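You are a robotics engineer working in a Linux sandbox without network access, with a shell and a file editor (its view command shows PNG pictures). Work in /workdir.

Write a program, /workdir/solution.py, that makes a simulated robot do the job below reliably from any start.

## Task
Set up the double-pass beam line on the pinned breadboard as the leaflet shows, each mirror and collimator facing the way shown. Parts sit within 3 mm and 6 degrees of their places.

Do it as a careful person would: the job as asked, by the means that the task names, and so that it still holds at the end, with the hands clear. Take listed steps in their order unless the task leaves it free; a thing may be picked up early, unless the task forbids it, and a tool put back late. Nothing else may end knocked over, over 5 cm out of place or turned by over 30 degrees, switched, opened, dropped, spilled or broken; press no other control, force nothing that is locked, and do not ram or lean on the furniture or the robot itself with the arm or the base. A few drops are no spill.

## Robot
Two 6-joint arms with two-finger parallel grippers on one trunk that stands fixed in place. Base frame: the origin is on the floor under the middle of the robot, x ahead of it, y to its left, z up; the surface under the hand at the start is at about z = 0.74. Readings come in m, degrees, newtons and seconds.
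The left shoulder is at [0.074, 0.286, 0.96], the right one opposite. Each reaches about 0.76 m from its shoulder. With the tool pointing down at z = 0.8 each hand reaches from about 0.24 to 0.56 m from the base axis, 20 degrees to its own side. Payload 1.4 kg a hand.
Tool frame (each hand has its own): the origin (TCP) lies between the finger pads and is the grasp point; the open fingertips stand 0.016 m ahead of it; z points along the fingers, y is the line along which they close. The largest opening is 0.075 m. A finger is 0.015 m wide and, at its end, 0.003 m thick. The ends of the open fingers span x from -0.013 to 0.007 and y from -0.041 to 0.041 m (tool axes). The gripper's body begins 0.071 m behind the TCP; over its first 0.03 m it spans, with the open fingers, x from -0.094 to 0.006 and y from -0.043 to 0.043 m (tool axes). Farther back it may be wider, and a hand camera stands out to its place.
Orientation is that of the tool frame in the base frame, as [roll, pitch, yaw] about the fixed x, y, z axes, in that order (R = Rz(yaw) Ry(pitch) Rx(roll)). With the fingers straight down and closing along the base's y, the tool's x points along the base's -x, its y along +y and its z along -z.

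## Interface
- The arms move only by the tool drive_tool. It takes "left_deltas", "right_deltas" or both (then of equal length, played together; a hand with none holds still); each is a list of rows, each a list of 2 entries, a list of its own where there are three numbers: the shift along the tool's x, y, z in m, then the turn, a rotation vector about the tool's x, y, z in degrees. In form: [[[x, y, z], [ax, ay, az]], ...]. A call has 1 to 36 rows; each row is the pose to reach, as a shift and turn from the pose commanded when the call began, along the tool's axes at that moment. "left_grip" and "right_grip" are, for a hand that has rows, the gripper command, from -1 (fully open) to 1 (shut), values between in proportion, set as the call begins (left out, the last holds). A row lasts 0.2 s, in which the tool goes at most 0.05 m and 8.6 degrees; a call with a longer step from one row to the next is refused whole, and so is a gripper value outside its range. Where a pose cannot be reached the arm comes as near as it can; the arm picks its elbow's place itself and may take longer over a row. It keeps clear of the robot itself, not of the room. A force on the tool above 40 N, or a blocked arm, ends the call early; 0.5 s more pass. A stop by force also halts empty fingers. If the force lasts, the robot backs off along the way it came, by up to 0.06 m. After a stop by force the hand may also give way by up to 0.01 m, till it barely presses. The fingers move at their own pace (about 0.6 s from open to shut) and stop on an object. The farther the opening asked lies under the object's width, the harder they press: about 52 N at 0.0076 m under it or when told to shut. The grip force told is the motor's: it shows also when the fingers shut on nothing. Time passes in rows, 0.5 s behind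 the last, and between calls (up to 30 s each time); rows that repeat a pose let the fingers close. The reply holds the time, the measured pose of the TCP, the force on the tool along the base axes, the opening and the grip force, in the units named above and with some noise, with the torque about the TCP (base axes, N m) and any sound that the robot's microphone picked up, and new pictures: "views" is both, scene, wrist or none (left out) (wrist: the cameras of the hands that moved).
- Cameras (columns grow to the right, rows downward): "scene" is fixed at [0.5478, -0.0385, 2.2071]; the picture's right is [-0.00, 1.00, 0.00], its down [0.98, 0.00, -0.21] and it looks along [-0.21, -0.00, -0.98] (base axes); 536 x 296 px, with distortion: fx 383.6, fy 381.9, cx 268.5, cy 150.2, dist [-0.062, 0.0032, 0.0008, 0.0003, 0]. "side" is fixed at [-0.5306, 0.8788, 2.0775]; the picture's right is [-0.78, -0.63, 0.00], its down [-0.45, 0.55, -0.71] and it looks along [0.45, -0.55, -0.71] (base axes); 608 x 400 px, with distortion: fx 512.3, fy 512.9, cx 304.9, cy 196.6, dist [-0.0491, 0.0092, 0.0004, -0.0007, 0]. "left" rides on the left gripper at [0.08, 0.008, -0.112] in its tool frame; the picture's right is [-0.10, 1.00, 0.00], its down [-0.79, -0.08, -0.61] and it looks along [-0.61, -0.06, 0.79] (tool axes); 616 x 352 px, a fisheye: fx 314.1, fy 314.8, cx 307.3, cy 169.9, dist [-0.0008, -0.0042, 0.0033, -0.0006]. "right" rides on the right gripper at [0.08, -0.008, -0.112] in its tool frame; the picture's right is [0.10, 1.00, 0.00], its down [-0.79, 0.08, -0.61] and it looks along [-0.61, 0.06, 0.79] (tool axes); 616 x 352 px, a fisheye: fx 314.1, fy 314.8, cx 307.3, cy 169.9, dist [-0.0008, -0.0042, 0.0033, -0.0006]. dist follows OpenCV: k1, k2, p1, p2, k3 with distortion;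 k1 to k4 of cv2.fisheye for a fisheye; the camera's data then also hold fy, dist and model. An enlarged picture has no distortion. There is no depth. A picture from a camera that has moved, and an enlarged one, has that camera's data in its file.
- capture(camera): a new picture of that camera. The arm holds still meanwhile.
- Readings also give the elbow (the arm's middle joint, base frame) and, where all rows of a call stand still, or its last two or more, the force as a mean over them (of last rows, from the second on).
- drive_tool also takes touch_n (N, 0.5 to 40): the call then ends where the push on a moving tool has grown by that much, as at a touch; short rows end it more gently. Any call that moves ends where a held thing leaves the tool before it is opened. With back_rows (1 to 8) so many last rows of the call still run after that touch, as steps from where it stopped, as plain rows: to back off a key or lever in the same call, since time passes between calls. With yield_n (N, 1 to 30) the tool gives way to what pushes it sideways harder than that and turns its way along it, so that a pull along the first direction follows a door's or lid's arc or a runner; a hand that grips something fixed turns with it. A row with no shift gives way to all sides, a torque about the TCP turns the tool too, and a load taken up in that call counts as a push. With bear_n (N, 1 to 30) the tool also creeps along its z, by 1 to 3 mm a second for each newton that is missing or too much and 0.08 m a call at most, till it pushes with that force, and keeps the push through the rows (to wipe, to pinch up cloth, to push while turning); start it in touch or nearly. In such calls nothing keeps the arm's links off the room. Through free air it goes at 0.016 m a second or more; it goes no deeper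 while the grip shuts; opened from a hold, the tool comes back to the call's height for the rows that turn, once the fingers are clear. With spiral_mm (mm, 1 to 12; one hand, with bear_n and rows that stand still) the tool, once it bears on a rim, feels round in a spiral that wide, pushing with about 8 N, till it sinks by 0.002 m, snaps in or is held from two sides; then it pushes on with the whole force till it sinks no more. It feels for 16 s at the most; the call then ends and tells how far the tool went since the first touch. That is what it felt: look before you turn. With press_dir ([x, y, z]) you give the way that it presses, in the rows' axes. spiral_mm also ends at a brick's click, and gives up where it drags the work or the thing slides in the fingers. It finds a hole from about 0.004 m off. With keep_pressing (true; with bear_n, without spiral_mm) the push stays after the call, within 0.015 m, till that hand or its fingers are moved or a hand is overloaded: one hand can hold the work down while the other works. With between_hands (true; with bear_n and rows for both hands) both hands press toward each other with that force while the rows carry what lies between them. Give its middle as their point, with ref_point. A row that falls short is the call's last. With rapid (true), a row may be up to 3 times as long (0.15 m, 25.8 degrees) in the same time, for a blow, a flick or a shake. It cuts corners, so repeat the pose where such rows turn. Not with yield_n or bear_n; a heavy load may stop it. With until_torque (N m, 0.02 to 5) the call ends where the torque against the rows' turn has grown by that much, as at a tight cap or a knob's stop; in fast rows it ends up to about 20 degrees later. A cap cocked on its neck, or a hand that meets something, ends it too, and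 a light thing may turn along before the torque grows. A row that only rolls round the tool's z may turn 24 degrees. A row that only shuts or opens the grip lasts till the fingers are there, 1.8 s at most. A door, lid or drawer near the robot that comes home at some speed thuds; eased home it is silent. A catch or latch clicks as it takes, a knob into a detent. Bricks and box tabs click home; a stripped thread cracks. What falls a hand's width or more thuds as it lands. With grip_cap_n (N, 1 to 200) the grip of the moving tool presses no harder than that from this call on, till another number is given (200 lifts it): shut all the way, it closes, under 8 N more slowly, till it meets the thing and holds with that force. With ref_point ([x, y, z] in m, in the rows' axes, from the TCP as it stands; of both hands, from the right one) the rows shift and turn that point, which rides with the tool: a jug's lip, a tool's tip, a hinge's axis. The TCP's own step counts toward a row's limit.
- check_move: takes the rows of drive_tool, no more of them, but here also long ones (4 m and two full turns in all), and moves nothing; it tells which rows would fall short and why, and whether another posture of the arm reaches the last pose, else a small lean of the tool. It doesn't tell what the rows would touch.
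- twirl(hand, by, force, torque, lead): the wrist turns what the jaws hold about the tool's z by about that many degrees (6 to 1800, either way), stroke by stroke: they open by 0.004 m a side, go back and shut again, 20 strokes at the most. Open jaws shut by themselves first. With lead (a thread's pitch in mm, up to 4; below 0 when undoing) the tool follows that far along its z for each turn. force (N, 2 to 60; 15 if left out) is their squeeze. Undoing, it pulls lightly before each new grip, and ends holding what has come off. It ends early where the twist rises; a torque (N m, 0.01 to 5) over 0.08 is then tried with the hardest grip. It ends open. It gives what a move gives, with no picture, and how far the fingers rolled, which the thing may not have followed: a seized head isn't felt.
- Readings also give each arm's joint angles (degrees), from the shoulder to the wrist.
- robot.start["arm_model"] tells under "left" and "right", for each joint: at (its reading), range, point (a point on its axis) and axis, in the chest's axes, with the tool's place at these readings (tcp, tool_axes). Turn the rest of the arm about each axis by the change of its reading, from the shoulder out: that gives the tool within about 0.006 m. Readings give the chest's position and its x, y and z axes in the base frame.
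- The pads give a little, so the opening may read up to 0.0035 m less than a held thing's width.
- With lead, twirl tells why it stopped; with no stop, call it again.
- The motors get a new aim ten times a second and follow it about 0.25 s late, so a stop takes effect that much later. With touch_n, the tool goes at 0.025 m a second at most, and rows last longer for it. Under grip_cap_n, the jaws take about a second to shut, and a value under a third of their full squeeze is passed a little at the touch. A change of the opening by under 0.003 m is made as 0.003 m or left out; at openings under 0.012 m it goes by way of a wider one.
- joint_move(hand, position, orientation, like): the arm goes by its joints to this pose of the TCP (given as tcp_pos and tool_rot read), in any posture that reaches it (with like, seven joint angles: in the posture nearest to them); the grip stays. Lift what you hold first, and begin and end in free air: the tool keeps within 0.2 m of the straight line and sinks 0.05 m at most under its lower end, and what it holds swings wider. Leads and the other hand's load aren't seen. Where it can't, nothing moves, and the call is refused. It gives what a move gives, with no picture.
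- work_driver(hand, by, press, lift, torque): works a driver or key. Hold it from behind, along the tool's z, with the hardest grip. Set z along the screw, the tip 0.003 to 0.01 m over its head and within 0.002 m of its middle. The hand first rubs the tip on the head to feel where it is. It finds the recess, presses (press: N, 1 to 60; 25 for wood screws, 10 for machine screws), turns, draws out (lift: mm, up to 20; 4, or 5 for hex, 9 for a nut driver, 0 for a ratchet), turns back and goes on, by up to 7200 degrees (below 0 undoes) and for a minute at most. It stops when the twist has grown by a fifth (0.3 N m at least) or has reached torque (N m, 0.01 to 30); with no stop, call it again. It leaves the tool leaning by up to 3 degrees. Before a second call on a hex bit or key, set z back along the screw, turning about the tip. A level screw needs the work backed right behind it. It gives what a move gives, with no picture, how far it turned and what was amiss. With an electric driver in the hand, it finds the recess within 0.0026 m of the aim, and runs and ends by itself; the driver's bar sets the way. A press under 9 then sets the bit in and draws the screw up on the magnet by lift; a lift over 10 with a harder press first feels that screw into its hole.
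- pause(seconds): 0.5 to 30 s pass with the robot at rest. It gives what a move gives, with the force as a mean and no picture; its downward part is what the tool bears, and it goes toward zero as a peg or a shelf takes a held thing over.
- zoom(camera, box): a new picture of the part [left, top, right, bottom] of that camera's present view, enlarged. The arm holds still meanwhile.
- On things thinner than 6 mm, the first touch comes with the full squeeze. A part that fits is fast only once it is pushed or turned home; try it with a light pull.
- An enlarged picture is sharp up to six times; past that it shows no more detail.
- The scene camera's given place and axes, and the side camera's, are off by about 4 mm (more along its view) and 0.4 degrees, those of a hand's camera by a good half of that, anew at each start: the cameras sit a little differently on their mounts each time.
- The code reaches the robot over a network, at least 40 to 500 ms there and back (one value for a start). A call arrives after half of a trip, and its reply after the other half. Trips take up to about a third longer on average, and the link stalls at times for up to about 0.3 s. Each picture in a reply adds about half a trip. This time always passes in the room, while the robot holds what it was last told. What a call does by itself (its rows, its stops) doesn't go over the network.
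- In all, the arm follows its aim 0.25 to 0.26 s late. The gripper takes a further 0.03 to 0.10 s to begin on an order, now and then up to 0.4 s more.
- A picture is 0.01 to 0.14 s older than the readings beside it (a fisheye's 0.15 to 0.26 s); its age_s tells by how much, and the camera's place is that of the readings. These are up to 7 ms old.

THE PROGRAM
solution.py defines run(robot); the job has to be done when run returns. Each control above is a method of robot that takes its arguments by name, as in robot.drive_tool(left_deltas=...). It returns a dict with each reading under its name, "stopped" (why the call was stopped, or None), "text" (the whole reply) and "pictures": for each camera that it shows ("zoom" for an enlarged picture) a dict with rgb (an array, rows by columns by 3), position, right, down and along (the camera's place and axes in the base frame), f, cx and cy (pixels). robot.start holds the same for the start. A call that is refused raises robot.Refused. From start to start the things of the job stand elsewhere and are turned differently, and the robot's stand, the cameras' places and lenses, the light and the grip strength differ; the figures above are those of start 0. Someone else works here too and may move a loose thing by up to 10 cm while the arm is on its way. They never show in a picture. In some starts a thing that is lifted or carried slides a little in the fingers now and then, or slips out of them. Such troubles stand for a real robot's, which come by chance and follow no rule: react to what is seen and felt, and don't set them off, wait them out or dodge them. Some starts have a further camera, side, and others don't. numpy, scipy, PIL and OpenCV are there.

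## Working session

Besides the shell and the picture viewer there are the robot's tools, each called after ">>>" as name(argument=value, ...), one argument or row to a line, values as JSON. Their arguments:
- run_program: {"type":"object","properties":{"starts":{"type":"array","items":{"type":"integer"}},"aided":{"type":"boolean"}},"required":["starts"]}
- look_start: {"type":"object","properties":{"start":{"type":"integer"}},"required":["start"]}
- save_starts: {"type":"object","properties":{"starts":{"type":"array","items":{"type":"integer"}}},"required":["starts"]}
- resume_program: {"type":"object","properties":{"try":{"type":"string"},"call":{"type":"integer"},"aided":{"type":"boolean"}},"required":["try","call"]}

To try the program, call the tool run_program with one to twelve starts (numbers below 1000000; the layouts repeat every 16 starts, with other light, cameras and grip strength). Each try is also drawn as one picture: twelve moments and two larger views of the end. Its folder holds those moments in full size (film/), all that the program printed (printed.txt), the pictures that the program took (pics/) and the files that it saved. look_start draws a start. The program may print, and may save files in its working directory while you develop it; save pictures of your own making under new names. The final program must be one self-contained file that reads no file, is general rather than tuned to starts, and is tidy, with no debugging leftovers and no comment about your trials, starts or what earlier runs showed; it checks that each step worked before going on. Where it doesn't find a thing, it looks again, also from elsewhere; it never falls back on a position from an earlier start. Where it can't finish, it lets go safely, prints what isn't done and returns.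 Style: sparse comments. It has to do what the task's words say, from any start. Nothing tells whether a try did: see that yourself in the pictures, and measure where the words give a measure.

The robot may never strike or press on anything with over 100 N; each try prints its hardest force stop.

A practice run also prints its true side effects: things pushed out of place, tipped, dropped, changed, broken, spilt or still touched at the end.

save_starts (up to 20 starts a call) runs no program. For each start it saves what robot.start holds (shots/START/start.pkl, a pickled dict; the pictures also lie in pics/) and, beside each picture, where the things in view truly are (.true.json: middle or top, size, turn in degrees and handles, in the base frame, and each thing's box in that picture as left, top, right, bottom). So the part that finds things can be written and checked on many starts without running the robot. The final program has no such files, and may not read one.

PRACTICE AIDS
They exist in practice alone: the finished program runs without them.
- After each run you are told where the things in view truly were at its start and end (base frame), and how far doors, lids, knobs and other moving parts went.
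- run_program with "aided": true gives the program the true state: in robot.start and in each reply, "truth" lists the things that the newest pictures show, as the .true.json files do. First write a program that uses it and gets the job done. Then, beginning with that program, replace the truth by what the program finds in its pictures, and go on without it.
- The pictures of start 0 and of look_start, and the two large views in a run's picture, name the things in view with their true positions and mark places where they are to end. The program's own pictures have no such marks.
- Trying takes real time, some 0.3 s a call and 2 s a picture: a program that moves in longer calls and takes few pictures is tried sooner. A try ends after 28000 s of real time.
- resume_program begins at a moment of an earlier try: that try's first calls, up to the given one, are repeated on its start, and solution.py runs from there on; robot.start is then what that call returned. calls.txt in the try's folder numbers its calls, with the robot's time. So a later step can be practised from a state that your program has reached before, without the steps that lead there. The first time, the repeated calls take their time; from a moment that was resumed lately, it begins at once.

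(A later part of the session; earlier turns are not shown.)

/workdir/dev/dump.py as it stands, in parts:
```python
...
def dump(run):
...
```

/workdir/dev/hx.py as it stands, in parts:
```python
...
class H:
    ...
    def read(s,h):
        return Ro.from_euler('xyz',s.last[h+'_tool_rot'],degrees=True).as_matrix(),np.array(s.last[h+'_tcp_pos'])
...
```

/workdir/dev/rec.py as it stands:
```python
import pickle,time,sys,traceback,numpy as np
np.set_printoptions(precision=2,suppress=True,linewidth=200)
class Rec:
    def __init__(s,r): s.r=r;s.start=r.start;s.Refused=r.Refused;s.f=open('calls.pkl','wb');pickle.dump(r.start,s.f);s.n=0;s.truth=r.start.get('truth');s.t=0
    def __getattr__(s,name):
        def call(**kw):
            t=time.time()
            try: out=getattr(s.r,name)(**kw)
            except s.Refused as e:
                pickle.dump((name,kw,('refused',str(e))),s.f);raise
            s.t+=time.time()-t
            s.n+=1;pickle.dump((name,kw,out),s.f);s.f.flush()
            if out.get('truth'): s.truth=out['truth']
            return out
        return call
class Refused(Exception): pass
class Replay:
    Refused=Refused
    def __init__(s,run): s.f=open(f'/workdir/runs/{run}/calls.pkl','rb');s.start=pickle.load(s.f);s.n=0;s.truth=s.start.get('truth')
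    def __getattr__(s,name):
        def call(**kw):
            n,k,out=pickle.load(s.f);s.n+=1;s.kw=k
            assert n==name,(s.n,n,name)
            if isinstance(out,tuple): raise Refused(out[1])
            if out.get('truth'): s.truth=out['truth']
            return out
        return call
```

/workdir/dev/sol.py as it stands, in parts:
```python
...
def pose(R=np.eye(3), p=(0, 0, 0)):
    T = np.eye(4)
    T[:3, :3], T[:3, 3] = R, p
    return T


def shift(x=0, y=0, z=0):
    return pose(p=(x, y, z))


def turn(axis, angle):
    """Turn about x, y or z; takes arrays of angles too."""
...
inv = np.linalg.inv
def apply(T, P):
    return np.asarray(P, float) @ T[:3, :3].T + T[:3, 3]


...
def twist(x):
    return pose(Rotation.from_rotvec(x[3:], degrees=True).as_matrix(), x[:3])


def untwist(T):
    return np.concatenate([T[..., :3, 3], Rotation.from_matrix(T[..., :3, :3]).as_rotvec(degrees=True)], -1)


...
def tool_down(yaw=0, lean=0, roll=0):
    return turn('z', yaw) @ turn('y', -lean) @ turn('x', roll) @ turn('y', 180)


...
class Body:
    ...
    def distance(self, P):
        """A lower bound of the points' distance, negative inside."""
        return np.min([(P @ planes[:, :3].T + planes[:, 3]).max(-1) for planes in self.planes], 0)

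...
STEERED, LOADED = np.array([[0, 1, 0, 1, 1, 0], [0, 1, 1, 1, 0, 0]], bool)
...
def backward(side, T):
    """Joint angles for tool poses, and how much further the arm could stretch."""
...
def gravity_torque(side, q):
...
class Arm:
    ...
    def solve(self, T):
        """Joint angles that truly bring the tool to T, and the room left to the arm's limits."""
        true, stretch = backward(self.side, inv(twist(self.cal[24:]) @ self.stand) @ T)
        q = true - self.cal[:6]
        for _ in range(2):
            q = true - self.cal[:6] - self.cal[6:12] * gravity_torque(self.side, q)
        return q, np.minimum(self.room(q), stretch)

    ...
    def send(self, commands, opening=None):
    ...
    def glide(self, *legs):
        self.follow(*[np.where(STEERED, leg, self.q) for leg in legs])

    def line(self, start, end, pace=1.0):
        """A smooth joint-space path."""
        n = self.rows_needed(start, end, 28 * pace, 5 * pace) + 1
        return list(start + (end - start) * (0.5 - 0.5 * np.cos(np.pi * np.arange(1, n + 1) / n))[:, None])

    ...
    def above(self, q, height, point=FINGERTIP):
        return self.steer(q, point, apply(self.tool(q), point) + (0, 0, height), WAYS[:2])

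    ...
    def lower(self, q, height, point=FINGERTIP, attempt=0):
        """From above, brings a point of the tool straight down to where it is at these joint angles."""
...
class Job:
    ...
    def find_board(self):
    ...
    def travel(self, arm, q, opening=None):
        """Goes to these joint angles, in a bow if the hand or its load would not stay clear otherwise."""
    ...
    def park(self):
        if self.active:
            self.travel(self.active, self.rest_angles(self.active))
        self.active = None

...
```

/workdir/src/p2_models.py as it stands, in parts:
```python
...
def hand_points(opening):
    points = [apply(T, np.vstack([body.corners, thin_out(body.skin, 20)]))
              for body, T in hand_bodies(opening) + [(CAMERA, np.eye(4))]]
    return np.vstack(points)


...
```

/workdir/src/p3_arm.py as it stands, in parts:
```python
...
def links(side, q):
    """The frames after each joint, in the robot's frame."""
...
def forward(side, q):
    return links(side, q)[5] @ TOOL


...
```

```bash
cd /workdir/dev; export OMP_NUM_THREADS=1 OPENBLAS_NUM_THREADS=1; cp sol.py ../runs/017_start3/sol.py; cp sol.py ../runs/017_start12/sol.py; cat > moves.py <<'E'
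from rec import *
from sol import *
def moves(run):
    """every drive_tool call: side, rows in joint space (first = command before), reading before and after"""
    import os
    c=f'/workdir/runs/{run}/moves.pkl'
    if os.path.exists(c): return pickle.load(open(c,'rb'))
    f=open(f'/workdir/runs/{run}/calls.pkl','rb');last=pickle.load(f);cmd={};out=[];n=0
    def rd(r,h): return backward(1 if h=='left' else -1,pose(Rotation.from_euler('xyz',r[h+'_tool_rot'],degrees=True).as_matrix(),np.array(r[h+'_tcp_pos'])*1000))[0]
    while 1:
        try: name,kw,r=pickle.load(f)
        except EOFError: break
        if isinstance(r,tuple): continue
        n+=1
        if name=='joint_move': cmd[kw['hand']]=pose(Rotation.from_euler('xyz',kw['orientation'],degrees=True).as_matrix(),np.array(kw['position'])*1000)
        if name=='drive_tool':
            h='left' if 'left_deltas' in kw else 'right';s=1 if h=='left' else -1
            Ts=np.array([cmd[h]]+[cmd[h]@twist(np.r_[np.array(a)*1000,b]) for a,b in kw[h+'_deltas']]);cmd[h]=Ts[-1]
            out.append(dict(n=n,side=s,rows=backward(s,Ts)[0],q0=rd(last,h),q1=rd(r,h),a0=np.delete(last[h+'_joint angles'],2),a1=np.delete(r[h+'_joint angles'],2),t0=last['clock'],t1=r['clock'],bad=bool(r['stopped']) or 'out of reach' in r['text'],text=r['text'][:300],F=r[h+'_contact_force'],w=r[h+'_width']))
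        if 'left_tcp_pos' in r: last=r
    pickle.dump(out,open(c,'wb'));return out
if __name__=='__main__':
  for run in sys.argv[1:]:
    M=moves(run)
    for s in(1,-1):
        X=[m for m in M if m['side']==s and np.ptp(m['rows'][:,2])<.02 and abs(m['q1'][1]-m['q0'][1])>3 and not m['bad']]
        for sg in(1,-1):
            Y=[m for m in X if (m['q1'][1]-m['q0'][1])*sg>0]
            e=np.array([m['rows'][0,2]-m['q0'][2] for m in Y]);d=np.array([m['q1']-m['q0'] for m in Y]);tq=np.array([gravity_torque(s,m['q1'])[2]-gravity_torque(s,m['q0'])[2] for m in Y])
            A=np.c_[e,np.ones(len(e))];c=np.linalg.lstsq(A,d[:,2],rcond=None)[0]
            print(run,s,'down' if sg>0 else 'up',len(Y),'dj2 %.1f'%d[:,1].mean(),'dj3 %.2f+-%.2f'%(d[:,2].mean(),d[:,2].std()),'e %.2f+-%.2f'%(e.mean(),e.std()),'fit',c,'res %.2f'%(d[:,2]-A@c).std(),'dj1 %.2f+-%.2f dj6 %.2f+-%.2f'%(d[:,0].mean(),d[:,0].std(),d[:,5].mean(),d[:,5].std()))
    print([m['text'][:200] for m in M if m['bad']])
E
python3 moves.py 017_start12 017_start3
```

```text
017_start12 1 down 28 dj2 8.6 dj3 0.29+-0.25 e -0.26+-0.32 fit [0.43 0.41] res 0.21 dj1 0.09+-0.06 dj6 0.08+-0.10
017_start12 1 up 28 dj2 -8.6 dj3 -0.42+-0.24 e -0.55+-0.27 fit [ 0.42 -0.18] res 0.21 dj1 -0.04+-0.05 dj6 -0.05+-0.05
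017_start12 -1 down 93 dj2 10.3 dj3 0.33+-0.25 e -0.14+-0.29 fit [0.48 0.4 ] res 0.21 dj1 0.02+-0.07 dj6 0.06+-0.11
017_start12 -1 up 97 dj2 -10.2 dj3 -0.40+-0.23 e -0.44+-0.28 fit [ 0.51 -0.18] res 0.18 dj1 0.03+-0.07 dj6 0.02+-0.07
['clock: 979.2\nleft_tcp_pos: [0.1597, 0.5693, 1.0008]\nleft_tool_rot: [-179.3, 0.4, -110.3]\nleft_contact_force: [0.0, 0.1, -0.5]\nleft_wrist_torque: [0.01, 0.05, 0.02]\nleft_width: 0.026\nleft_grasp_force: ', 'clock: 1072.2\nleft_tcp_pos: [0.1585, 0.5696, 1.0037]\nleft_tool_rot: [179.6, 0.9, -109.6]\nleft_contact_force: [0.5, -1.3, 0.2]\nleft_wrist_torque: [-0.05, -0.09, -0.05]\nleft_width: 0.046\nleft_grasp_forc', 'clock: 1938.5\nleft_tcp_pos: [0.1563, 0.5737, 1.0031]\nleft_tool_rot: [179.1, 0.9, -108.8]\nleft_contact_force: [0.1, 0.5, 0.6]\nleft_wrist_torque: [-0.01, 0.0, 0.01]\nleft_width: 0.0361\nleft_grasp_force: ']
017_start3 1 down 62 dj2 9.9 dj3 0.03+-0.13 e -0.11+-0.23 fit [0.29 0.06] res 0.11 dj1 0.08+-0.07 dj6 0.07+-0.10
017_start3 1 up 67 dj2 -9.4 dj3 -0.02+-0.14 e -0.13+-0.19 fit [ 0.14 -0.  ] res 0.13 dj1 -0.04+-0.06 dj6 -0.03+-0.07
017_start3 -1 down 108 dj2 12.6 dj3 0.18+-0.18 e -0.09+-0.23 fit [0.49 0.23] res 0.13 dj1 0.09+-0.09 dj6 0.10+-0.12
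017_start3 -1 up 124 dj2 -11.6 dj3 -0.18+-0.19 e -0.24+-0.19 fit [ 0.48 -0.06] res 0.16 dj1 -0.04+-0.08 dj6 -0.03+-0.08
[]
```

```bash
cd /workdir; cat > solution.py <<'E'
import sys; sys.path.insert(0,'/workdir/dev')
from rec import *
import sol
from sol import *
def run(robot):
    robot=Rec(robot);j=Job(robot);rng=np.random.default_rng(0);j.find_board();out=[]
    for a,y,lean,yaw in((j.arms[0],-100,10,0),(j.arms[1],60,20,40)):
        q0=a.solve(shift(0,y,110)@tool_down(yaw,lean))[0];j.travel(a,a.above(q0,40),0);a.lower(q0,40)
        for v in range(3):
            for k in range(36):
                m=np.array([0,k>=24,0,1,1,0],bool)
                q=a.q.copy();step=rng.uniform(.05,.9,6)*np.where(rng.uniform(-.7,.7,6)+q0-q>0,1,-1)*m
                L=np.where(m,np.where(step>0,*a.lead),a.command-q);rest=np.where(m,np.where(LOADED,a.lead.mean(0),.7*L),L)
                if v==0: rows=[q+step+L]*3
                if v==1: rows=[q+L+step*s for s in(0,.25,.5,.75,1,1,1)]
                if v==2: rows=[q+step+L+np.sign(step)*.5]*1
                a.send(rows+[q+step+rest]);out.append((a.side,v,m,step,L,q,a.q.copy(),a.read.copy()))
        for pace in(.8,.35,.12):
            for k in range(4):
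                for h in(60,-60):
                    q=a.q.copy();a.glide(a.line(q,a.above(q,h),pace));out.append((a.side,'pace',pace,h,a.command-q,q,a.q.copy(),a.read.copy()))
    j.park()
    pickle.dump(out,open('exp.pkl','wb'))
E
```

```text
(no output)
```

>>> run_program(
  starts=[12,3],
)

```text
start 12: the program ran to its end; ended at 619 s after 276 calls; force stops 0; side effects: none; picture: runs/018_start12/film.png
truly, at the start (base frame, m): input collimator middle [0.598, 0.168, 0.763], turned -19.0 degrees; isolator middle [0.295, 0.003, 0.762], turned 146.0 degrees; splitter block middle [0.447, 0.282, 0.762], turned -89.0 degrees; modulator middle [0.289, -0.209, 0.766], turned 11.0 degrees; iris mount middle [0.227, 0.143, 0.767], turned 154.0 degrees; end mirror middle [0.324, 0.104, 0.763], turned -94.0 degrees; folding mirror middle [0.245, -0.282, 0.763], turned 105.0 degrees; shutter block middle [0.353, 0.325, 0.763], turned 78.0 degrees; output collimator middle [0.561, -0.315, 0.763], turned 119.0 degrees; slotted holder middle [0.388, 0.187, 0.757], turned -175.0 degrees; slotted holder middle [0.274, 0.262, 0.757], turned -55.0 degrees; slotted holder middle [0.458, 0.2, 0.757], turned -26.0 degrees; slotted holder middle [0.326, -0.297, 0.757], turned -11.0 degrees; half-wave plate middle [0.489, -0.374, 0.77], turned -90.0 degrees; framed lens middle [0.489, -0.326, 0.77], turned -90.0 degrees; quarter-wave plate middle [0.417, -0.326, 0.77], turned -90.0 degrees
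truly, at the end (base frame, m): input collimator middle [0.598, 0.168, 0.763], turned -19.0 degrees; isolator middle [0.295, 0.003, 0.762], turned 146.0 degrees; splitter block middle [0.447, 0.282, 0.762], turned -89.0 degrees; modulator middle [0.289, -0.209, 0.766], turned 11.0 degrees; iris mount middle [0.227, 0.143, 0.767], turned 154.0 degrees; end mirror middle [0.324, 0.104, 0.763], turned -94.0 degrees; folding mirror middle [0.245, -0.282, 0.763], turned 105.0 degrees; shutter block middle [0.353, 0.325, 0.763], turned 78.0 degrees; output collimator middle [0.561, -0.315, 0.763], turned 119.0 degrees; slotted holder middle [0.388, 0.187, 0.757], turned -175.0 degrees; slotted holder middle [0.274, 0.262, 0.757], turned -55.0 degrees; slotted holder middle [0.458, 0.2, 0.757], turned -26.0 degrees; slotted holder middle [0.326, -0.297, 0.757], turned -11.0 degrees; half-wave plate middle [0.489, -0.374, 0.77], turned -90.0 degrees; framed lens middle [0.489, -0.326, 0.77], turned -90.0 degrees; quarter-wave plate middle [0.417, -0.326, 0.77], turned -90.0 degrees

start 3: the program crashed; ended at 544 s after 256 calls; force stops 0; side effects: none; picture: runs/018_start3/film.png
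truly, at the start (base frame, m): input collimator middle [0.578, 0.104, 0.763], turned -88.0 degrees; isolator middle [0.296, -0.358, 0.762], turned 41.0 degrees; splitter block middle [0.236, -0.145, 0.762], turned 149.0 degrees; modulator middle [0.313, -0.178, 0.766], turned 106.0 degrees; iris mount middle [0.254, 0.004, 0.767], turned 126.0 degrees; end mirror middle [0.476, 0.129, 0.763], turned 75.0 degrees; folding mirror middle [0.257, -0.427, 0.763], turned 74.0 degrees; shutter block middle [0.311, 0.173, 0.763], turned 178.0 degrees; output collimator middle [0.291, -0.275, 0.763], turned -143.0 degrees; slotted holder middle [0.559, -0.217, 0.757], turned 175.0 degrees; slotted holder middle [0.478, 0.205, 0.757], turned -112.0 degrees; slotted holder middle [0.331, 0.076, 0.757], turned -101.0 degrees; slotted holder middle [0.371, 0.168, 0.757], turned -4.0 degrees; half-wave plate middle [0.489, -0.424, 0.77], turned -90.0 degrees; framed lens middle [0.489, -0.376, 0.77], turned -90.0 degrees; quarter-wave plate middle [0.417, -0.376, 0.77], turned -90.0 degrees
truly, at the end (base frame, m): input collimator middle [0.578, 0.104, 0.763], turned -88.0 degrees; isolator middle [0.296, -0.358, 0.762], turned 41.0 degrees; splitter block middle [0.236, -0.145, 0.762], turned 149.0 degrees; modulator middle [0.313, -0.178, 0.766], turned 106.0 degrees; iris mount middle [0.254, 0.004, 0.767], turned 126.0 degrees; end mirror middle [0.476, 0.129, 0.763], turned 75.0 degrees; folding mirror middle [0.257, -0.427, 0.763], turned 74.0 degrees; shutter block middle [0.311, 0.173, 0.763], turned 178.0 degrees; output collimator middle [0.291, -0.275, 0.763], turned -143.0 degrees; slotted holder middle [0.559, -0.217, 0.757], turned 175.0 degrees; slotted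 holder middle [0.478, 0.205, 0.757], turned -112.0 degrees; slotted holder middle [0.331, 0.076, 0.757], turned -101.0 degrees; slotted holder middle [0.371, 0.168, 0.757], turned -4.0 degrees; half-wave plate middle [0.489, -0.424, 0.77], turned -90.0 degrees; framed lens middle [0.489, -0.376, 0.77], turned -90.0 degrees; quarter-wave plate middle [0.417, -0.376, 0.77], turned -90.0 degrees
Traceback (most recent call last):
  File "solution.py", line 21, in run
    q=a.q.copy();a.glide(a.line(q,a.above(q,h),pace));out.append((a.side,'pace',pace,h,a.command-q,q,a.q.copy(),a.read.copy()))
                 ~~~~~~~^^^^^^^^^^^^^^^^^^^^^^^^^^^^^
  File "/workdir/dev/sol.py", line 666, in glide
    self.follow(*[np.where(STEERED, leg, self.q) for leg in legs])
    ~~~~~~~~~~~^^^^^^^^^^^^^^^^^^^^^^^^^^^^^^^^^^^^^^^^^^^^^^^^^^^
  File "/workdir/dev/sol.py", line 663, in follow
    self.send(commands, opening)
    ~~~~~~~~~^^^^^^^^^^^^^^^^^^^
  File "/workdir/dev/sol.py", line 647, in send
    raise Trouble(f'the {self.name} arm was stopped: {reply["stopped"] or "out of reach"}')
sol.Trouble: the left arm was stopped: stopped in row 21 (left hand): the arm was blocked (forearm on something outside); the commanded pose is now the measured one
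```

```bash
cd /workdir/dev; export OMP_NUM_THREADS=1 OPENBLAS_NUM_THREADS=1; cat plot.py | head -30; cat > t19.py <<'E'
from moves import *
out=pickle.load(open('../runs/018_start12/exp.pkl','rb'))
for s in(-1,1):
    for v in range(3):
        X=[o for o in out if o[0]==s and o[1]==v];t=''
        for k in(1,3,4):
            st=np.array([o[3][k] for o in X if o[2][k]]);d=np.array([(o[6]-o[5])[k] for o in X if o[2][k]])
            t+=f' | j{k+1}: '+' '.join(f'{(d-st)[st*g>0].mean():+.2f}~{(d-st)[st*g>0].std():.2f}' for g in(1,-1))+f' slope {np.polyfit(abs(st),d*np.sign(st),1)[0]:.2f}'
        print(s,v,t,' idle',np.array([(o[6]-o[5]) for o in X if not o[2][1]]).std(0)[[0,1,2,5]],np.array([(o[6]-o[5]) for o in X if o[2][1]]).std(0)[[2]])
    for p in(.8,.35,.12): print('pace',p,np.array([(o[6]-o[5])[2] for o in out if o[0]==s and o[1]=='pace' and o[2]==p]))
M=moves('018_start3')
for m in M[-8:]: print(m['n'],m['rows'][0],m['rows'][-1],m['q1'],forward(1,m['q1'])[:3,3].round())
X=[o for o in out if o[0]==-1 and o[1]==1][:24]
for k in(3,4): print(' '.join(f'{o[3][k]:+.2f}>{(o[6]-o[5])[k]:+.2f}' for o in X))
E
python3 t19.py
```

```text
import cv2,numpy as np
COL=[(200,0,0),(0,0,220),(0,150,0),(0,140,220),(150,0,150),(100,100,0),(0,0,0)]
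def plot(series,title='',w=480,h=300,dots=False):
    im=np.full((h,w,3),255,np.uint8);X=np.concatenate([np.asarray(s[0],float) for s in series]);Y=np.concatenate([np.asarray(s[1],float) for s in series])
    x0,x1,y0,y1=X.min(),X.max()+1e-9,Y.min(),Y.max()+1e-9
    f=lambda x,y:(int(50+(x-x0)/(x1-x0)*(w-60)),int(h-22-(y-y0)/(y1-y0)*(h-45)))
    for t in np.linspace(0,1,5):
        y=y0+t*(y1-y0);x=x0+t*(x1-x0);cv2.line(im,f(x0,y),f(x1,y),(225,)*3);cv2.putText(im,f'{y:.2f}',(2,f(x0,y)[1]+4),0,.38,(0,0,0));cv2.putText(im,f'{x:.2f}',(f(x,y0)[0]-22,h-6),0,.38,(0,0,0))
    for c,(xs,ys) in zip(COL,series):
        pts=[f(x,y) for x,y in zip(xs,ys)]
        for q in pts: cv2.circle(im,q,2,c,-1)
        if not dots: cv2.polylines(im,[np.array(pts)],False,c,1,cv2.LINE_AA)
    cv2.putText(im,title,(55,14),0,.45,(0,0,0));return im
-1 0  | j2: -0.10~0.22 -0.05~0.42 slope 1.57 | j4: +0.21~0.23 +0.09~0.22 slope 0.96 | j5: -0.19~0.07 +0.14~0.07 slope 0.88  idle [0.06 0.05 0.09 0.06] [0.13]
-1 1  | j2: +0.10~0.11 -0.06~0.16 slope 0.87 | j4: +0.31~0.15 -0.00~0.21 slope 0.64 | j5: -0.15~0.08 +0.11~0.10 slope 0.88  idle [0.1  0.06 0.11 0.06] [0.08]
-1 2  | j2: -0.17~0.23 +0.31~0.23 slope 0.28 | j4: -0.03~0.21 +0.25~0.20 slope 0.68 | j5: -0.17~0.13 +0.14~0.15 slope 0.55  idle [0.08 0.05 0.1  0.06] [0.04]
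pace 0.8 [-0.4   0.53 -0.37  0.25 -0.27  0.46 -0.64  0.59]
pace 0.35 [-0.54  0.34 -0.39  0.47 -0.39  0.48 -0.54  0.54]
pace 0.12 [-0.54  0.45 -0.46  0.44 -0.41  0.4  -0.35  0.51]
1 0  | j2: -0.25~0.56 +0.32~0.27 slope 0.39 | j4: +0.05~0.39 +0.16~0.37 slope 0.58 | j5: -0.01~0.08 -0.06~0.14 slope 1.01  idle [0.04 0.12 0.37 0.06] [0.39]
1 1  | j2: -0.35~0.32 +0.16~0.28 slope 0.22 | j4: +0.21~0.34 +0.12~0.29 slope 0.34 | j5: +0.01~0.13 -0.08~0.14 slope 0.82  idle [0.09 0.1  0.27 0.06] [0.28]
1 2  | j2: -0.41~0.36 +0.33~0.18 slope 0.03 | j4: -0.04~0.33 +0.28~0.28 slope 0.58 | j5: -0.02~0.11 -0.06~0.11 slope 0.83  idle [0.11 0.1  0.24 0.06] [0.34]
pace 0.8 [-0.8   0.81 -0.9   0.19  0.55  0.53 -0.75  0.44]
pace 0.35 [-0.31  0.3  -0.69  0.72 -0.67  0.4  -0.96  0.72]
pace 0.12 [-0.7   1.64 -1.33  0.83 -0.72  0.46 -0.43  0.29]
249 [ 44.52  28.78  14.59 -42.53 110.67  84.72] [ 44.52  26.68  14.59 -45.03 108.82  84.72] [ 44.13  26.46  16.21 -44.85 109.59  85.19] [ 252.  134. 1663.]
250 [ 44.52  26.68  14.59 -45.03 108.82  84.72] [ 44.52  25.34  14.59 -44.81 110.63  84.72] [ 44.03  25.46  16.82 -45.05 110.15  85.27] [ 248.  141. 1665.]
251 [ 44.52  25.34  14.59 -44.81 110.63  84.72] [ 44.52   7.67  14.59   1.94 110.63  84.72] [ 44.59   4.55  19.7   -0.77 110.02  84.67] [ 205.  179. 1695.]
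252 [ 44.52   7.67  14.59   1.94 110.63  84.72] [ 44.52  -6.06  14.59  32.   110.63  84.72] [ 43.18  -8.49  19.75  29.95 110.15  85.47] [ 169.  220. 1655.]
253 [ 44.52  -6.06  14.59  32.   110.63  84.72] [ 44.52   3.95  14.59 -17.17 110.63  84.72] [ 44.01   4.47  13.76 -15.98 111.52  84.94] [ 127.  263. 1719.]
254 [ 44.52   3.95  14.59 -17.17 110.63  84.72] [ 44.52  24.07  14.59 -68.92 110.63  84.72] [ 44.94  21.22  18.61 -69.21 111.48  84.06] [ 152.  236. 1648.]
255 [ 44.52  24.07  14.59 -68.92 110.63  84.72] [ 44.52  78.62  14.59 -88.54 110.63  84.72] [ 44.75  75.97  18.07 -89.48 110.38  84.09] [ 462.  -74. 1311.]
256 [ 44.52  78.62  14.59 -88.54 110.63  84.72] [ 44.52 116.89  14.59 -88.54 110.63  84.72] [ 44.74 105.2   17.48 -91.1  110.3   84.11] [ 530. -143. 1016.]
-0.49>-0.06 -0.45>-0.47 -0.80>-0.60 -0.11>-0.16 +0.35>+0.69 +0.38>+0.61 -0.88>-0.43 -0.21>-0.30 -0.71>-0.64 +0.56>+1.08 -0.27>-0.14 -0.19>-0.27 +0.57>+0.86 -0.45>-0.72 -0.61>-0.32 -0.37>-0.57 -0.35>-0.26 +0.69>+1.01 -0.45>-0.44 -0.45>-0.47 +0.07>+0.49 +0.78>+1.07 -0.41>-0.42 -0.45>-0.63
+0.44>+0.10 +0.27>+0.14 -0.81>-0.64 +0.52>+0.33 +0.59>+0.48 +0.53>+0.30 -0.81>-0.68 +0.30>+0.09 -0.76>-0.64 +0.66>+0.52 -0.78>-0.53 +0.74>+0.67 +0.61>+0.46 +0.81>+0.64 -0.63>-0.51 -0.65>-0.54 -0.83>-0.64 +0.15>+0.06 +0.75>+0.63 +0.16>+0.04 +0.62>+0.37 -0.81>-0.86 +0.76>+0.52 +0.76>+0.67
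```

```bash
cd /workdir/dev; export OMP_NUM_THREADS=1 OPENBLAS_NUM_THREADS=1; cat > t19.py <<'E'
from moves import *
for run in('018_start12','018_start3'):
  M=moves(run)
  for s in(-1,1):
    X=[m for m in M if m['side']==s];i=[k for k,m in enumerate(X) if len(m['rows'])==5][0];X=X[i:i+108]
    print(run,s,X[0]['q0'])
    for v in range(3):
      for part,Y in(('wrist',X[v*36:v*36+24]),('+j2',X[v*36+24:v*36+36])):
        E=[];G=[]
        for m in Y:
            P=lambda q:apply(turn('z',s*m['q0'][0])@forward(s,q),(0,0,25))
            L=np.array([[0.65, 1.4, 0.8, 1.2, 1.15, 0.9], [-0.65, -2.3, -1.0, -1.1, -1.15, -0.9]])
            mv=np.abs(m['rows'][-1]-m['rows'][0])>1e-3;c=m['rows'][-2]-m['q0'];sg=np.sign(c-L.mean(0))
            st=np.where(mv,c-np.where(sg>0,*L)-(v==2)*.5*sg,0)
            E.append(P(m['q1'])-P(m['q0']+st));G.append(np.r_[sg[[1,3,4]]*mv[[1,3,4]],1])
        E=np.array(E);G=np.array(G);R=E-G@np.linalg.lstsq(G,E,rcond=None)[0]
        print('  ',v,part,'rms',np.sqrt((E**2).mean(0)),'less bias',np.sqrt((R**2).sum(0)/(len(R)-3)),'t %.1f'%np.mean([m['t1']-m['t0'] for m in Y]),end='')
      print()
    Y=[m for m in M if m['side']==s and np.ptp(m['rows'][:,2])<.02 and abs(m['q1'][1]-m['q0'][1])>3][:10]
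    print('   drift ik',np.array([m['q1'][2]-m['q0'][2] for m in Y]),'told',np.array([m['a1'][2]-m['a0'][2] for m in Y]))
E
python3 t19.py
```

```text
018_start12 -1 [19.73 37.35 79.61 52.01 93.63 19.45]
   0 wrist rms [1.21 0.49 0.17] less bias [0.93 0.42 0.17] t 1.6   0 +j2 rms [1.44 0.6  2.81] less bias [1.26 0.56 1.9 ] t 1.6
   1 wrist rms [1.23 0.62 0.17] less bias [0.7  0.56 0.15] t 2.4   1 +j2 rms [1.68 0.87 1.3 ] less bias [0.96 0.8  1.11] t 2.4
   2 wrist rms [0.94 0.63 0.15] less bias [0.88 0.59 0.16] t 1.2   2 +j2 rms [0.86 0.65 2.74] less bias [0.94 0.62 1.62] t 1.2
   drift ik [ 0.21 -0.36  0.48 -0.33  0.22 -0.24  0.41 -0.58  0.54 -0.49] told [ 0.2 -0.4  0.5 -0.4  0.4 -0.4  0.4 -0.4  0.4 -0.4]
018_start12 1 [ 38.27  54.47  50.08  70.78 109.58  77.39]
   0 wrist rms [1.29 0.71 0.98] less bias [1.35 0.39 1.03] t 1.6   0 +j2 rms [2.11 0.83 3.82] less bias [1.58 0.56 2.41] t 1.6
   1 wrist rms [1.64 0.72 0.54] less bias [1.28 0.41 0.56] t 2.4   1 +j2 rms [2.05 0.8  4.12] less bias [1.7  0.66 1.82] t 2.5
   2 wrist rms [1.19 0.9  0.63] less bias [0.97 0.7  0.65] t 1.2   2 +j2 rms [1.63 0.57 4.41] less bias [1.49 0.4  1.78] t 1.3
   drift ik [ 0.89 -0.73  0.74 -0.83  0.18  0.5   0.49 -0.69  0.4  -0.28] told [ 1.  -0.4  0.5 -0.6  0.2  0.2  0.5 -0.7  0.5 -0.2]
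018_start3 -1 [12.68 31.65 89.31 48.26 92.66 12.16]
   0 wrist rms [1.35 0.68 0.17] less bias [0.9  0.38 0.17] t 1.6   0 +j2 rms [1.53 0.89 1.41] less bias [1.35 0.3  1.42] t 1.6
   1 wrist rms [1.26 0.89 0.13] less bias [0.81 0.58 0.13] t 2.4   1 +j2 rms [1.31 1.16 1.23] less bias [1.1  0.91 1.26] t 2.4
   2 wrist rms [1.82 0.91 0.15] less bias [0.85 0.58 0.15] t 1.2   2 +j2 rms [1.6  0.57 2.06] less bias [1.18 0.46 0.94] t 1.2
   drift ik [ 0.18 -0.37  0.24 -0.05  0.18 -0.21  0.24 -0.25  0.28 -0.25] told [ 0.1 -0.2  0.2 -0.2  0.2 -0.2  0.2 -0.2  0.2 -0.1]
018_start3 1 [ 44.38  67.21  21.27  83.72 111.07  84.16]
   0 wrist rms [ 7.92  0.87 13.38] less bias [ 8.03  0.6  14.28] t 1.6   0 +j2 rms [ 5.1   1.02 12.83] less bias [ 4.1   0.8  12.37] t 1.6
   1 wrist rms [ 2.94  0.96 15.74] less bias [ 2.64  0.88 16.16] t 2.4   1 +j2 rms [10.36  1.01 28.34] less bias [ 8.53  0.31 22.96] t 2.5
   2 wrist rms [10.05  0.61 10.91] less bias [10.15  0.48 11.02] t 1.2   2 +j2 rms [31.12  0.77 14.86] less bias [29.68  0.71 14.14] t 1.3
   drift ik [ 6.42  1.38  2.88  4.85 -0.54 -0.59] told [-10.7   2.2   1.7  -3.6   7.1  -2.4]
```

```bash
cd /workdir/dev; export OMP_NUM_THREADS=1 OPENBLAS_NUM_THREADS=1; cat an7.py | head -20; cat > t19.py <<'E'
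from moves import *
for run in('017_start12','017_start3'):
  M=moves(run)
  for s in(-1,1):
    X=[m for m in M if m['side']==s];d=np.array([m['a1']-m['q1'] for m in X]);print(run,s,len(X),d.mean(0),d.std(0))
    A=np.array([np.r_[m['q1']-60,1] for m in X]);c=np.linalg.lstsq(A,d,rcond=None)[0];print('  lin res',(d-A@c).std(0),(c[:6]*100).round(1).tolist()[1:4])
    e=np.array([untwist(inv(forward(s,m['q1']))@forward(s,m['a1'])) for m in X]);print('  pose',e.mean(0),e.std(0))
f=open('../runs/017_start12/calls.pkl','rb');pickle.load(f)
for k in range(40):
    n,kw,r=pickle.load(f)
    if k>36: print(n,{a:b for a,b in r.items() if a.startswith('left') or a=='clock'},[ (p['position'],p['along']) for p in r.get('pictures',{}).values()])
E
python3 t19.py
```

```text
from rec import *
from sol import *
import re,collections
def precise(side,rep):
    n='left' if side>0 else 'right';T=pose(Rotation.from_euler('xyz',rep[n+'_tool_rot'],degrees=True).as_matrix(),np.array(rep[n+'_tcp_pos'])*1000)
    ang=np.delete(rep[n+'_joint angles'],2);el=np.array(rep[n+'_elbow'])*1000;q=ang.astype(float)
    def res(q): 
        d=untwist(inv(T)@forward(side,q));return np.r_[d[:3]/.1,d[3:]/.05,(links(side,q)[2][:3,3]-el)/.1,(q-ang)/.04]
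    r=res(q);J=np.array([res(q+.01*e)-r for e in np.eye(6)]).T/.01;q=q-np.linalg.lstsq(J,r,rcond=None)[0];return q,res(q)
if __name__=='__main__':
  out,chk=pickle.load(open('../runs/016_start12/exp.pkl','rb'))
  for o in out: o['r'],o['res']=precise(o['side'],o['rep'])
  print('res rms',np.std([o['res'] for o in out],0),'\nmean',np.mean([o['res'] for o in out],0))
  for p in(-100,60,-40):
    for v in range(5):
        T,L,P=([o for o in out if o['pose']==p and o['v']==v and o['kind']==k] for k in('top','low','park'))
        E=lambda O:np.array([o['r']-o['q'] for o in O]);t,l,k=E(T),E(L),E(P)
        print(p,v,'top sd',t.std(0)[[0,2,4,5]],'mean',t.mean(0)[[0,2,4,5]],'drift sd',(l-t).std(0)[[0,2,4,5]],(l-t).mean(0)[2].round(2),'low sd',l.std(0)[[1,3]],l.mean(0)[[1,3]],'park',(k-l).mean(0)[[1,3]])
  print(chk[0][2]);print(collections.Counter(re.sub(r'[\d.]+','',c[2]['text'])[:150] for c in chk).most_common(5))
017_start12 -1 323 [ 0.  0. -0. -0.  0.  0.] [0.04 0.05 0.07 0.07 0.04 0.05]
  lin res [0.04 0.05 0.07 0.07 0.04 0.05] [[0.1, -0.0, -0.0, 0.1, 0.0, -0.0], [0.1, -0.0, -0.0, 0.1, 0.0, -0.0], [0.0, 0.0, -0.0, 0.0, 0.0, -0.0]]
  pose [-0.02 -0.01  0.02  0.   -0.    0.  ] [0.27 0.26 0.22 0.05 0.05 0.05]
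017_start12 1 122 [ 0.    0.   -0.    0.   -0.01 -0.  ] [0.03 0.05 0.08 0.07 0.05 0.04]
  lin res [0.03 0.05 0.08 0.06 0.05 0.04] [[-0.2, 0.1, 0.1, -0.1, -0.1, -0.2], [-0.2, 0.1, -0.0, 0.0, -0.0, -0.1], [-0.1, 0.1, -0.1, 0.1, -0.1, -0.1]]
  pose [ 0.03 -0.03 -0.02  0.01  0.    0.  ] [0.25 0.26 0.23 0.05 0.05 0.05]
017_start3 -1 370 [-0.   -0.   -0.    0.   -0.   -0.01] [0.04 0.05 0.07 0.06 0.04 0.05]
  lin res [0.04 0.05 0.07 0.06 0.04 0.05] [[-0.0, -0.0, -0.0, 0.0, -0.0, -0.0], [-0.0, -0.0, 0.0, -0.0, -0.0, 0.0], [-0.0, -0.0, 0.0, -0.0, -0.0, 0.0]]
  pose [ 0.   -0.01 -0.   -0.    0.   -0.  ] [0.26 0.24 0.21 0.05 0.05 0.05]
017_start3 1 205 [ 0.   -0.    0.01 -0.   -0.    0.  ] [0.03 0.05 0.08 0.07 0.04 0.05]
  lin res [0.03 0.05 0.08 0.07 0.04 0.04] [[-0.0, -0.0, -0.1, 0.1, -0.0, 0.0], [0.0, 0.0, -0.1, 0.1, 0.0, -0.0], [-0.0, 0.0, -0.1, 0.0, -0.0, -0.0]]
  pose [ 0.    0.01 -0.   -0.   -0.    0.  ] [0.29 0.24 0.23 0.05 0.05 0.05]
drive_tool {'clock': 118.4, 'left_tcp_pos': [0.3983, -0.0775, 0.9208], 'left_tool_rot': [-168.9, -1.0, -149.5], 'left_contact_force': [-7.5, 7.6, -2.8], 'left_wrist_torque': [-0.12, -0.02, -0.11], 'left_width': 0.0, 'left_grasp_force': 43.7, 'left_joint angles': [42.0, 50.5, 0.0, 46.8, 72.4, 85.7, 72.9], 'left_elbow': [0.2261, 0.1498, 1.1281], "left joints allow a turn about the tool's z of": [30.0, -40.0]} []
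zoom {} [(array([ 0.32, -0.09,  1.03]), array([ 0.62,  0.12, -0.77]))]
drive_tool {'clock': 126.6, 'left_tcp_pos': [0.4881, 0.0753, 0.8747], 'left_tool_rot': [-176.8, 16.6, 85.0], 'left_contact_force': [-1.5, -0.7, -1.0], 'left_wrist_torque': [0.09, 0.0, 0.1], 'left_width': 0.0, 'left_grasp_force': 43.6, 'left_joint angles': [26.7, 54.1, 0.0, 48.4, 74.3, 73.4, -68.3], 'left_elbow': [0.269, 0.1948, 1.115], "left joints allow a turn about the tool's z of": [40.0, -50.0]} []
```

```bash
cd /workdir/dev; export OMP_NUM_THREADS=1 OPENBLAS_NUM_THREADS=1; cat > t19.py <<'E'
from moves import *
import re
f=open('../runs/017_start12/calls.pkl','rb');pickle.load(f);n=0
M={m['n']:m for m in moves('017_start12')}
while 1:
    try: name,kw,r=pickle.load(f)
    except EOFError: break
    n+=1
    if 'out of reach' in r['text']:
        m=M[n];print(n,r['text'][r['text'].index('out of reach')-60:][:330].replace('\n','|'));print(m['rows'].min(0),m['rows'].max(0))
E
python3 t19.py; cd ..; grep -B9 "in the way\|not where\|shifted too" runs/017_start3/log.txt | grep -v "adapt\|board" | cut -c1-120 | head -60
```

```text
339 .8, -63.3]|right_elbow: [0.108, -0.2659, 1.2209]|right hand out of reach, approached as far as the arm can: row 36 (row 36: the arm would meet the robot's body; short by 0.007 m and 1.0 degrees)|right joints allow a turn about the tool's z of: [200.0, -50.0]|chest position: [0.0002, -0.0001, 0.96]|chest axes: [[1.0, 0.0, 0.0], [
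[ 18.24 -11.8  125.97  39.29  70.54 -64.33] [ 35.71   9.2  141.02  64.56  96.39  99.85]
365 .4, -80.1]|right_elbow: [0.0701, -0.2992, 1.224]|right hand out of reach, approached as far as the arm can: row 31 (row 31: the arm would meet the robot's body; short by 0.005 m and 2.0 degrees)|right joints allow a turn about the tool's z of: [210.0, -30.0]|chest position: [0.0002, -0.0001, 0.96]|chest axes: [[1.0, 0.0, 0.0], [
[-70.27  -4.93  85.03  62.34  64.26 -87.48] [ 12.29  13.01 142.69  81.76  91.04   0.96]
629 00.9, 56.0]|right_elbow: [0.1521, -0.168, 1.183]|right hand out of reach, approached as far as the arm can: row 20 (row 20: the arm would meet the robot's body; short by 0.003 m and 0.0 degrees)|right joints allow a turn about the tool's z of: [60.0, -140.0]|chest position: [0.0002, -0.0001, 0.96]|chest axes: [[1.0, 0.0, 0.0], [
[ 55.27  19.8  108.17  26.39  98.49  56.42] [ 55.27  34.15 108.17  35.51 102.    56.42]
[136 231s]  lower mm [4.8  1.14 4.68] deg [-0.63 -1.46 -0.16]
[137 232s]  sight holder 0.81 [ 0.81  0.26  0.06 -0.46 -0.82  0.1 ] z -13.8
[139 238s]  lower mm [2.37 0.85 5.19] deg [ 0.02 -0.19 -0.18]
[140 239s]  sight holder 0.81 [ 0.5  -0.02  0.73  0.51 -0.1   0.1 ] z -13.1
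[143 247s]  lower mm [8.41 2.43 9.36] deg [ 0.46 -2.18 -0.02]
[144 248s]  sight holder 0.80 [ 0.61 -0.02 -0.14 -0.1   0.1  -0.9 ] z -13.2
[145 250s] !! pick: something is in the way to the holder
--
[316 700s]  sight holder 0.78 [-0.04 -0.27  0.01  0.23  0.06 -0.11] z -12.8
[317 702s] !! pick: the fingers did not get round the holder
[318 705s] 
== CARRY holder>2 r c0.5 tilt20/20 w14 room30/67
[324 722s]  sight holder 0.81 [ 0.09  1.86  0.22 -0.68  0.34  0.54] z -12.6
[326 728s]  lower mm [1.13 6.11 8.88] deg [ 1.57 -0.32  0.14]
[327 729s]  sight holder 0.79 [ 0.39  0.03  1.   -0.02 -0.21 -0.04] z -11.6
[328 731s] !! pick: something is in the way to the holder
--
[369 845s]  load 0.69 moved [-0.81 -0.16 -0.38 -0.15 -1.85 -0.18]
[369 845s]  off goal [-1.94 10.69 19.17  4.19  0.45  0.24] corr [ 0.08 -0.42 -0.61]
[372 858s]  lower mm [3.63 0.93 0.9 ] deg [ 0.39 -0.74 -0.12]
[373 859s]  load 0.65 moved [ 1.63  0.18 -0.35  0.28 -2.28  0.04]
[373 859s]  off goal [-1.64  6.08 14.23  3.73  0.19 -0.04] corr [-0.01  0.02 -0.46]
[374 862s] !! seat: the iris has shifted too much in the fingers
[374 862s] !! put: the iris has shifted too much in the fingers
--
[497 1154s]  sight holder 0.74 [-0.1   0.12  0.05 -0.04  0.13 -0.08] z -13.2
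[498 1156s] !! pick: the fingers did not get round the holder
[499 1159s] 
== CARRY splitter>3 r c0.9 tilt10/10 w30 room41/41
[503 1168s]  sight splitter 0.72 [-1.31 -1.99 -2.12 -1.45 -1.15  0.42] z -15.0
[505 1174s]  lower mm [ 1.37  2.13 -0.28] deg [-0.19 -0.08  0.13]
[506 1175s]  sight splitter 0.11 [ 1.68  1.65  1.63  0.53  0.26 -0.36] z -13.3
[506 1175s] !! locate: the splitter is not where it was seen
[506 1175s] !! pick: the splitter is not where it was seen
--
[672 1434s]  sight holder 0.61 [-0.82  0.29 -1.83  0.18  0.09  0.18] z -1.8
[672 1434s]  JUDGE holder 2 2 0.61
[672 1435s] 
== CARRY end mirr>8 r c1.2 tilt30/30 w28 room23/21
[678 1450s]  sight end mirror 0.67 [ 2.17 -0.33 -2.32  0.44  0.07 -0.15] z -12.6
[679 1454s]  lower mm [ 0.42  5.29 11.56] deg [ 1.83 -0.98  0.88]
[680 1455s]  sight end mirror 0.70 [ 0.16  1.28  0.59 -0.12 -0.1   0.01] z -12.0
[681 1456s] !! pick: something is in the way to the end mirror
--
[771 1636s]  lower mm [6.81 0.17 2.8 ] deg [ 0.14 -1.08  0.15]
[772 1637s]  sight isolator 0.73 [ 0.   -0.47 -0.18 -0.45  0.02 -0.09] z -13.2
[773 1639s] !! pick: the fingers did not get round the isolator
[774 1640s] 
== CARRY end mirr>8 r c3.7 tilt30/30 w28 room21/21
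[777 1645s]  sight end mirror 0.68 [-0.52 -0.52 -1.09  0.11  0.37  0.21] z -13.1
[778 1648s]  lower mm [1.41 3.73 8.9 ] deg [ 0.93 -0.93  0.14]
[779 1649s]  sight end mirror 0.70 [-0.25  0.27  0.78 -0.04 -0.15 -0.17] z -12.3
[780 1650s] !! pick: something is in the way to the end mirror
--
[1032 2211s]  lower mm [ 4.1  -4.58  5.66] deg [-0.82 -1.16  0.16]
[1033 2213s]  load 0.64 moved [-0.01  0.24  0.05  0.38 -0.07 -0.08]
[1033 2213s]  off goal [ 5.84  5.59 17.87  1.71 -1.45  0.13] corr [-0.28  0.3  -0.25]
[1034 2216s] !! seat: the input collimator did not go home
[1034 2216s] !! put: the input collimator did not go home
[1037 2226s]  load 0.65 moved [ 1.24 -0.25 -1.96 -0.62 -0.78 -0.16]
```

```bash
cd /workdir/dev; export OMP_NUM_THREADS=1 OPENBLAS_NUM_THREADS=1; cat > t19.py <<'E'
from moves import *
M={m['n']:m for m in moves('017_start12')}
for n,row in((339,36),(365,31),(629,20)):
    q=M[n]['rows'][min(row,len(M[n]['rows'])-1)];T=forward(-1,q);P=apply(T,hand_points(40));d=TRUNK.distance(P);k=d.argmin()
    L=links(-1,q);e=LIMBS[0].distance(apply(inv(L[1]),P))
    print(n,len(M[n]['rows']),q,T[:3,3],'trunk',d[k].round(),P[k],hand_points(40)[k],'upper',e.min().round(),'minx',P[P[:,0].argmin()])
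A=[(m['side'],q) for r in('017_start12','017_start3') for m in moves(r) if not m['bad'] for q in m['rows'][::2]]
d=np.array([TRUNK.distance(apply(forward(s,q),hand_points(40))).min() for s,q in A]);print(np.sort(d)[:60:3].round())
E
python3 t19.py
```

```text
339 37 [ 35.71   9.2  127.93  64.56  70.54 -64.33] [ 183.44 -189.09  862.17] trunk -7.0 [ 155.71 -185.91  859.26] [-5.  22.5 16. ] upper 70.0 minx [ 155.71 -185.91  859.26]
365 37 [  6.95  -3.96 139.01  63.53  65.87 -81.8 ] [ 189.35 -255.78  863.49] trunk -1.0 [ 161.9  -256.41  855.46] [ 7.5 22.5 16. ] upper 37.0 minx [ 161.9  -256.41  855.46]
629 25 [ 55.27  34.15 108.17  26.39 101.82  56.42] [280.35  21.06 776.94] trunk -2.0 [160.87   0.26 859.45] [  91.01  -20.44 -113.2 ] upper 202.0 minx [143.33  -2.38 872.15]
[-19. -13. -12. -11. -11. -11. -11. -11. -10. -10. -10. -10. -10. -10. -10.  -9.  -9.  -9.  -9.  -9.]
```

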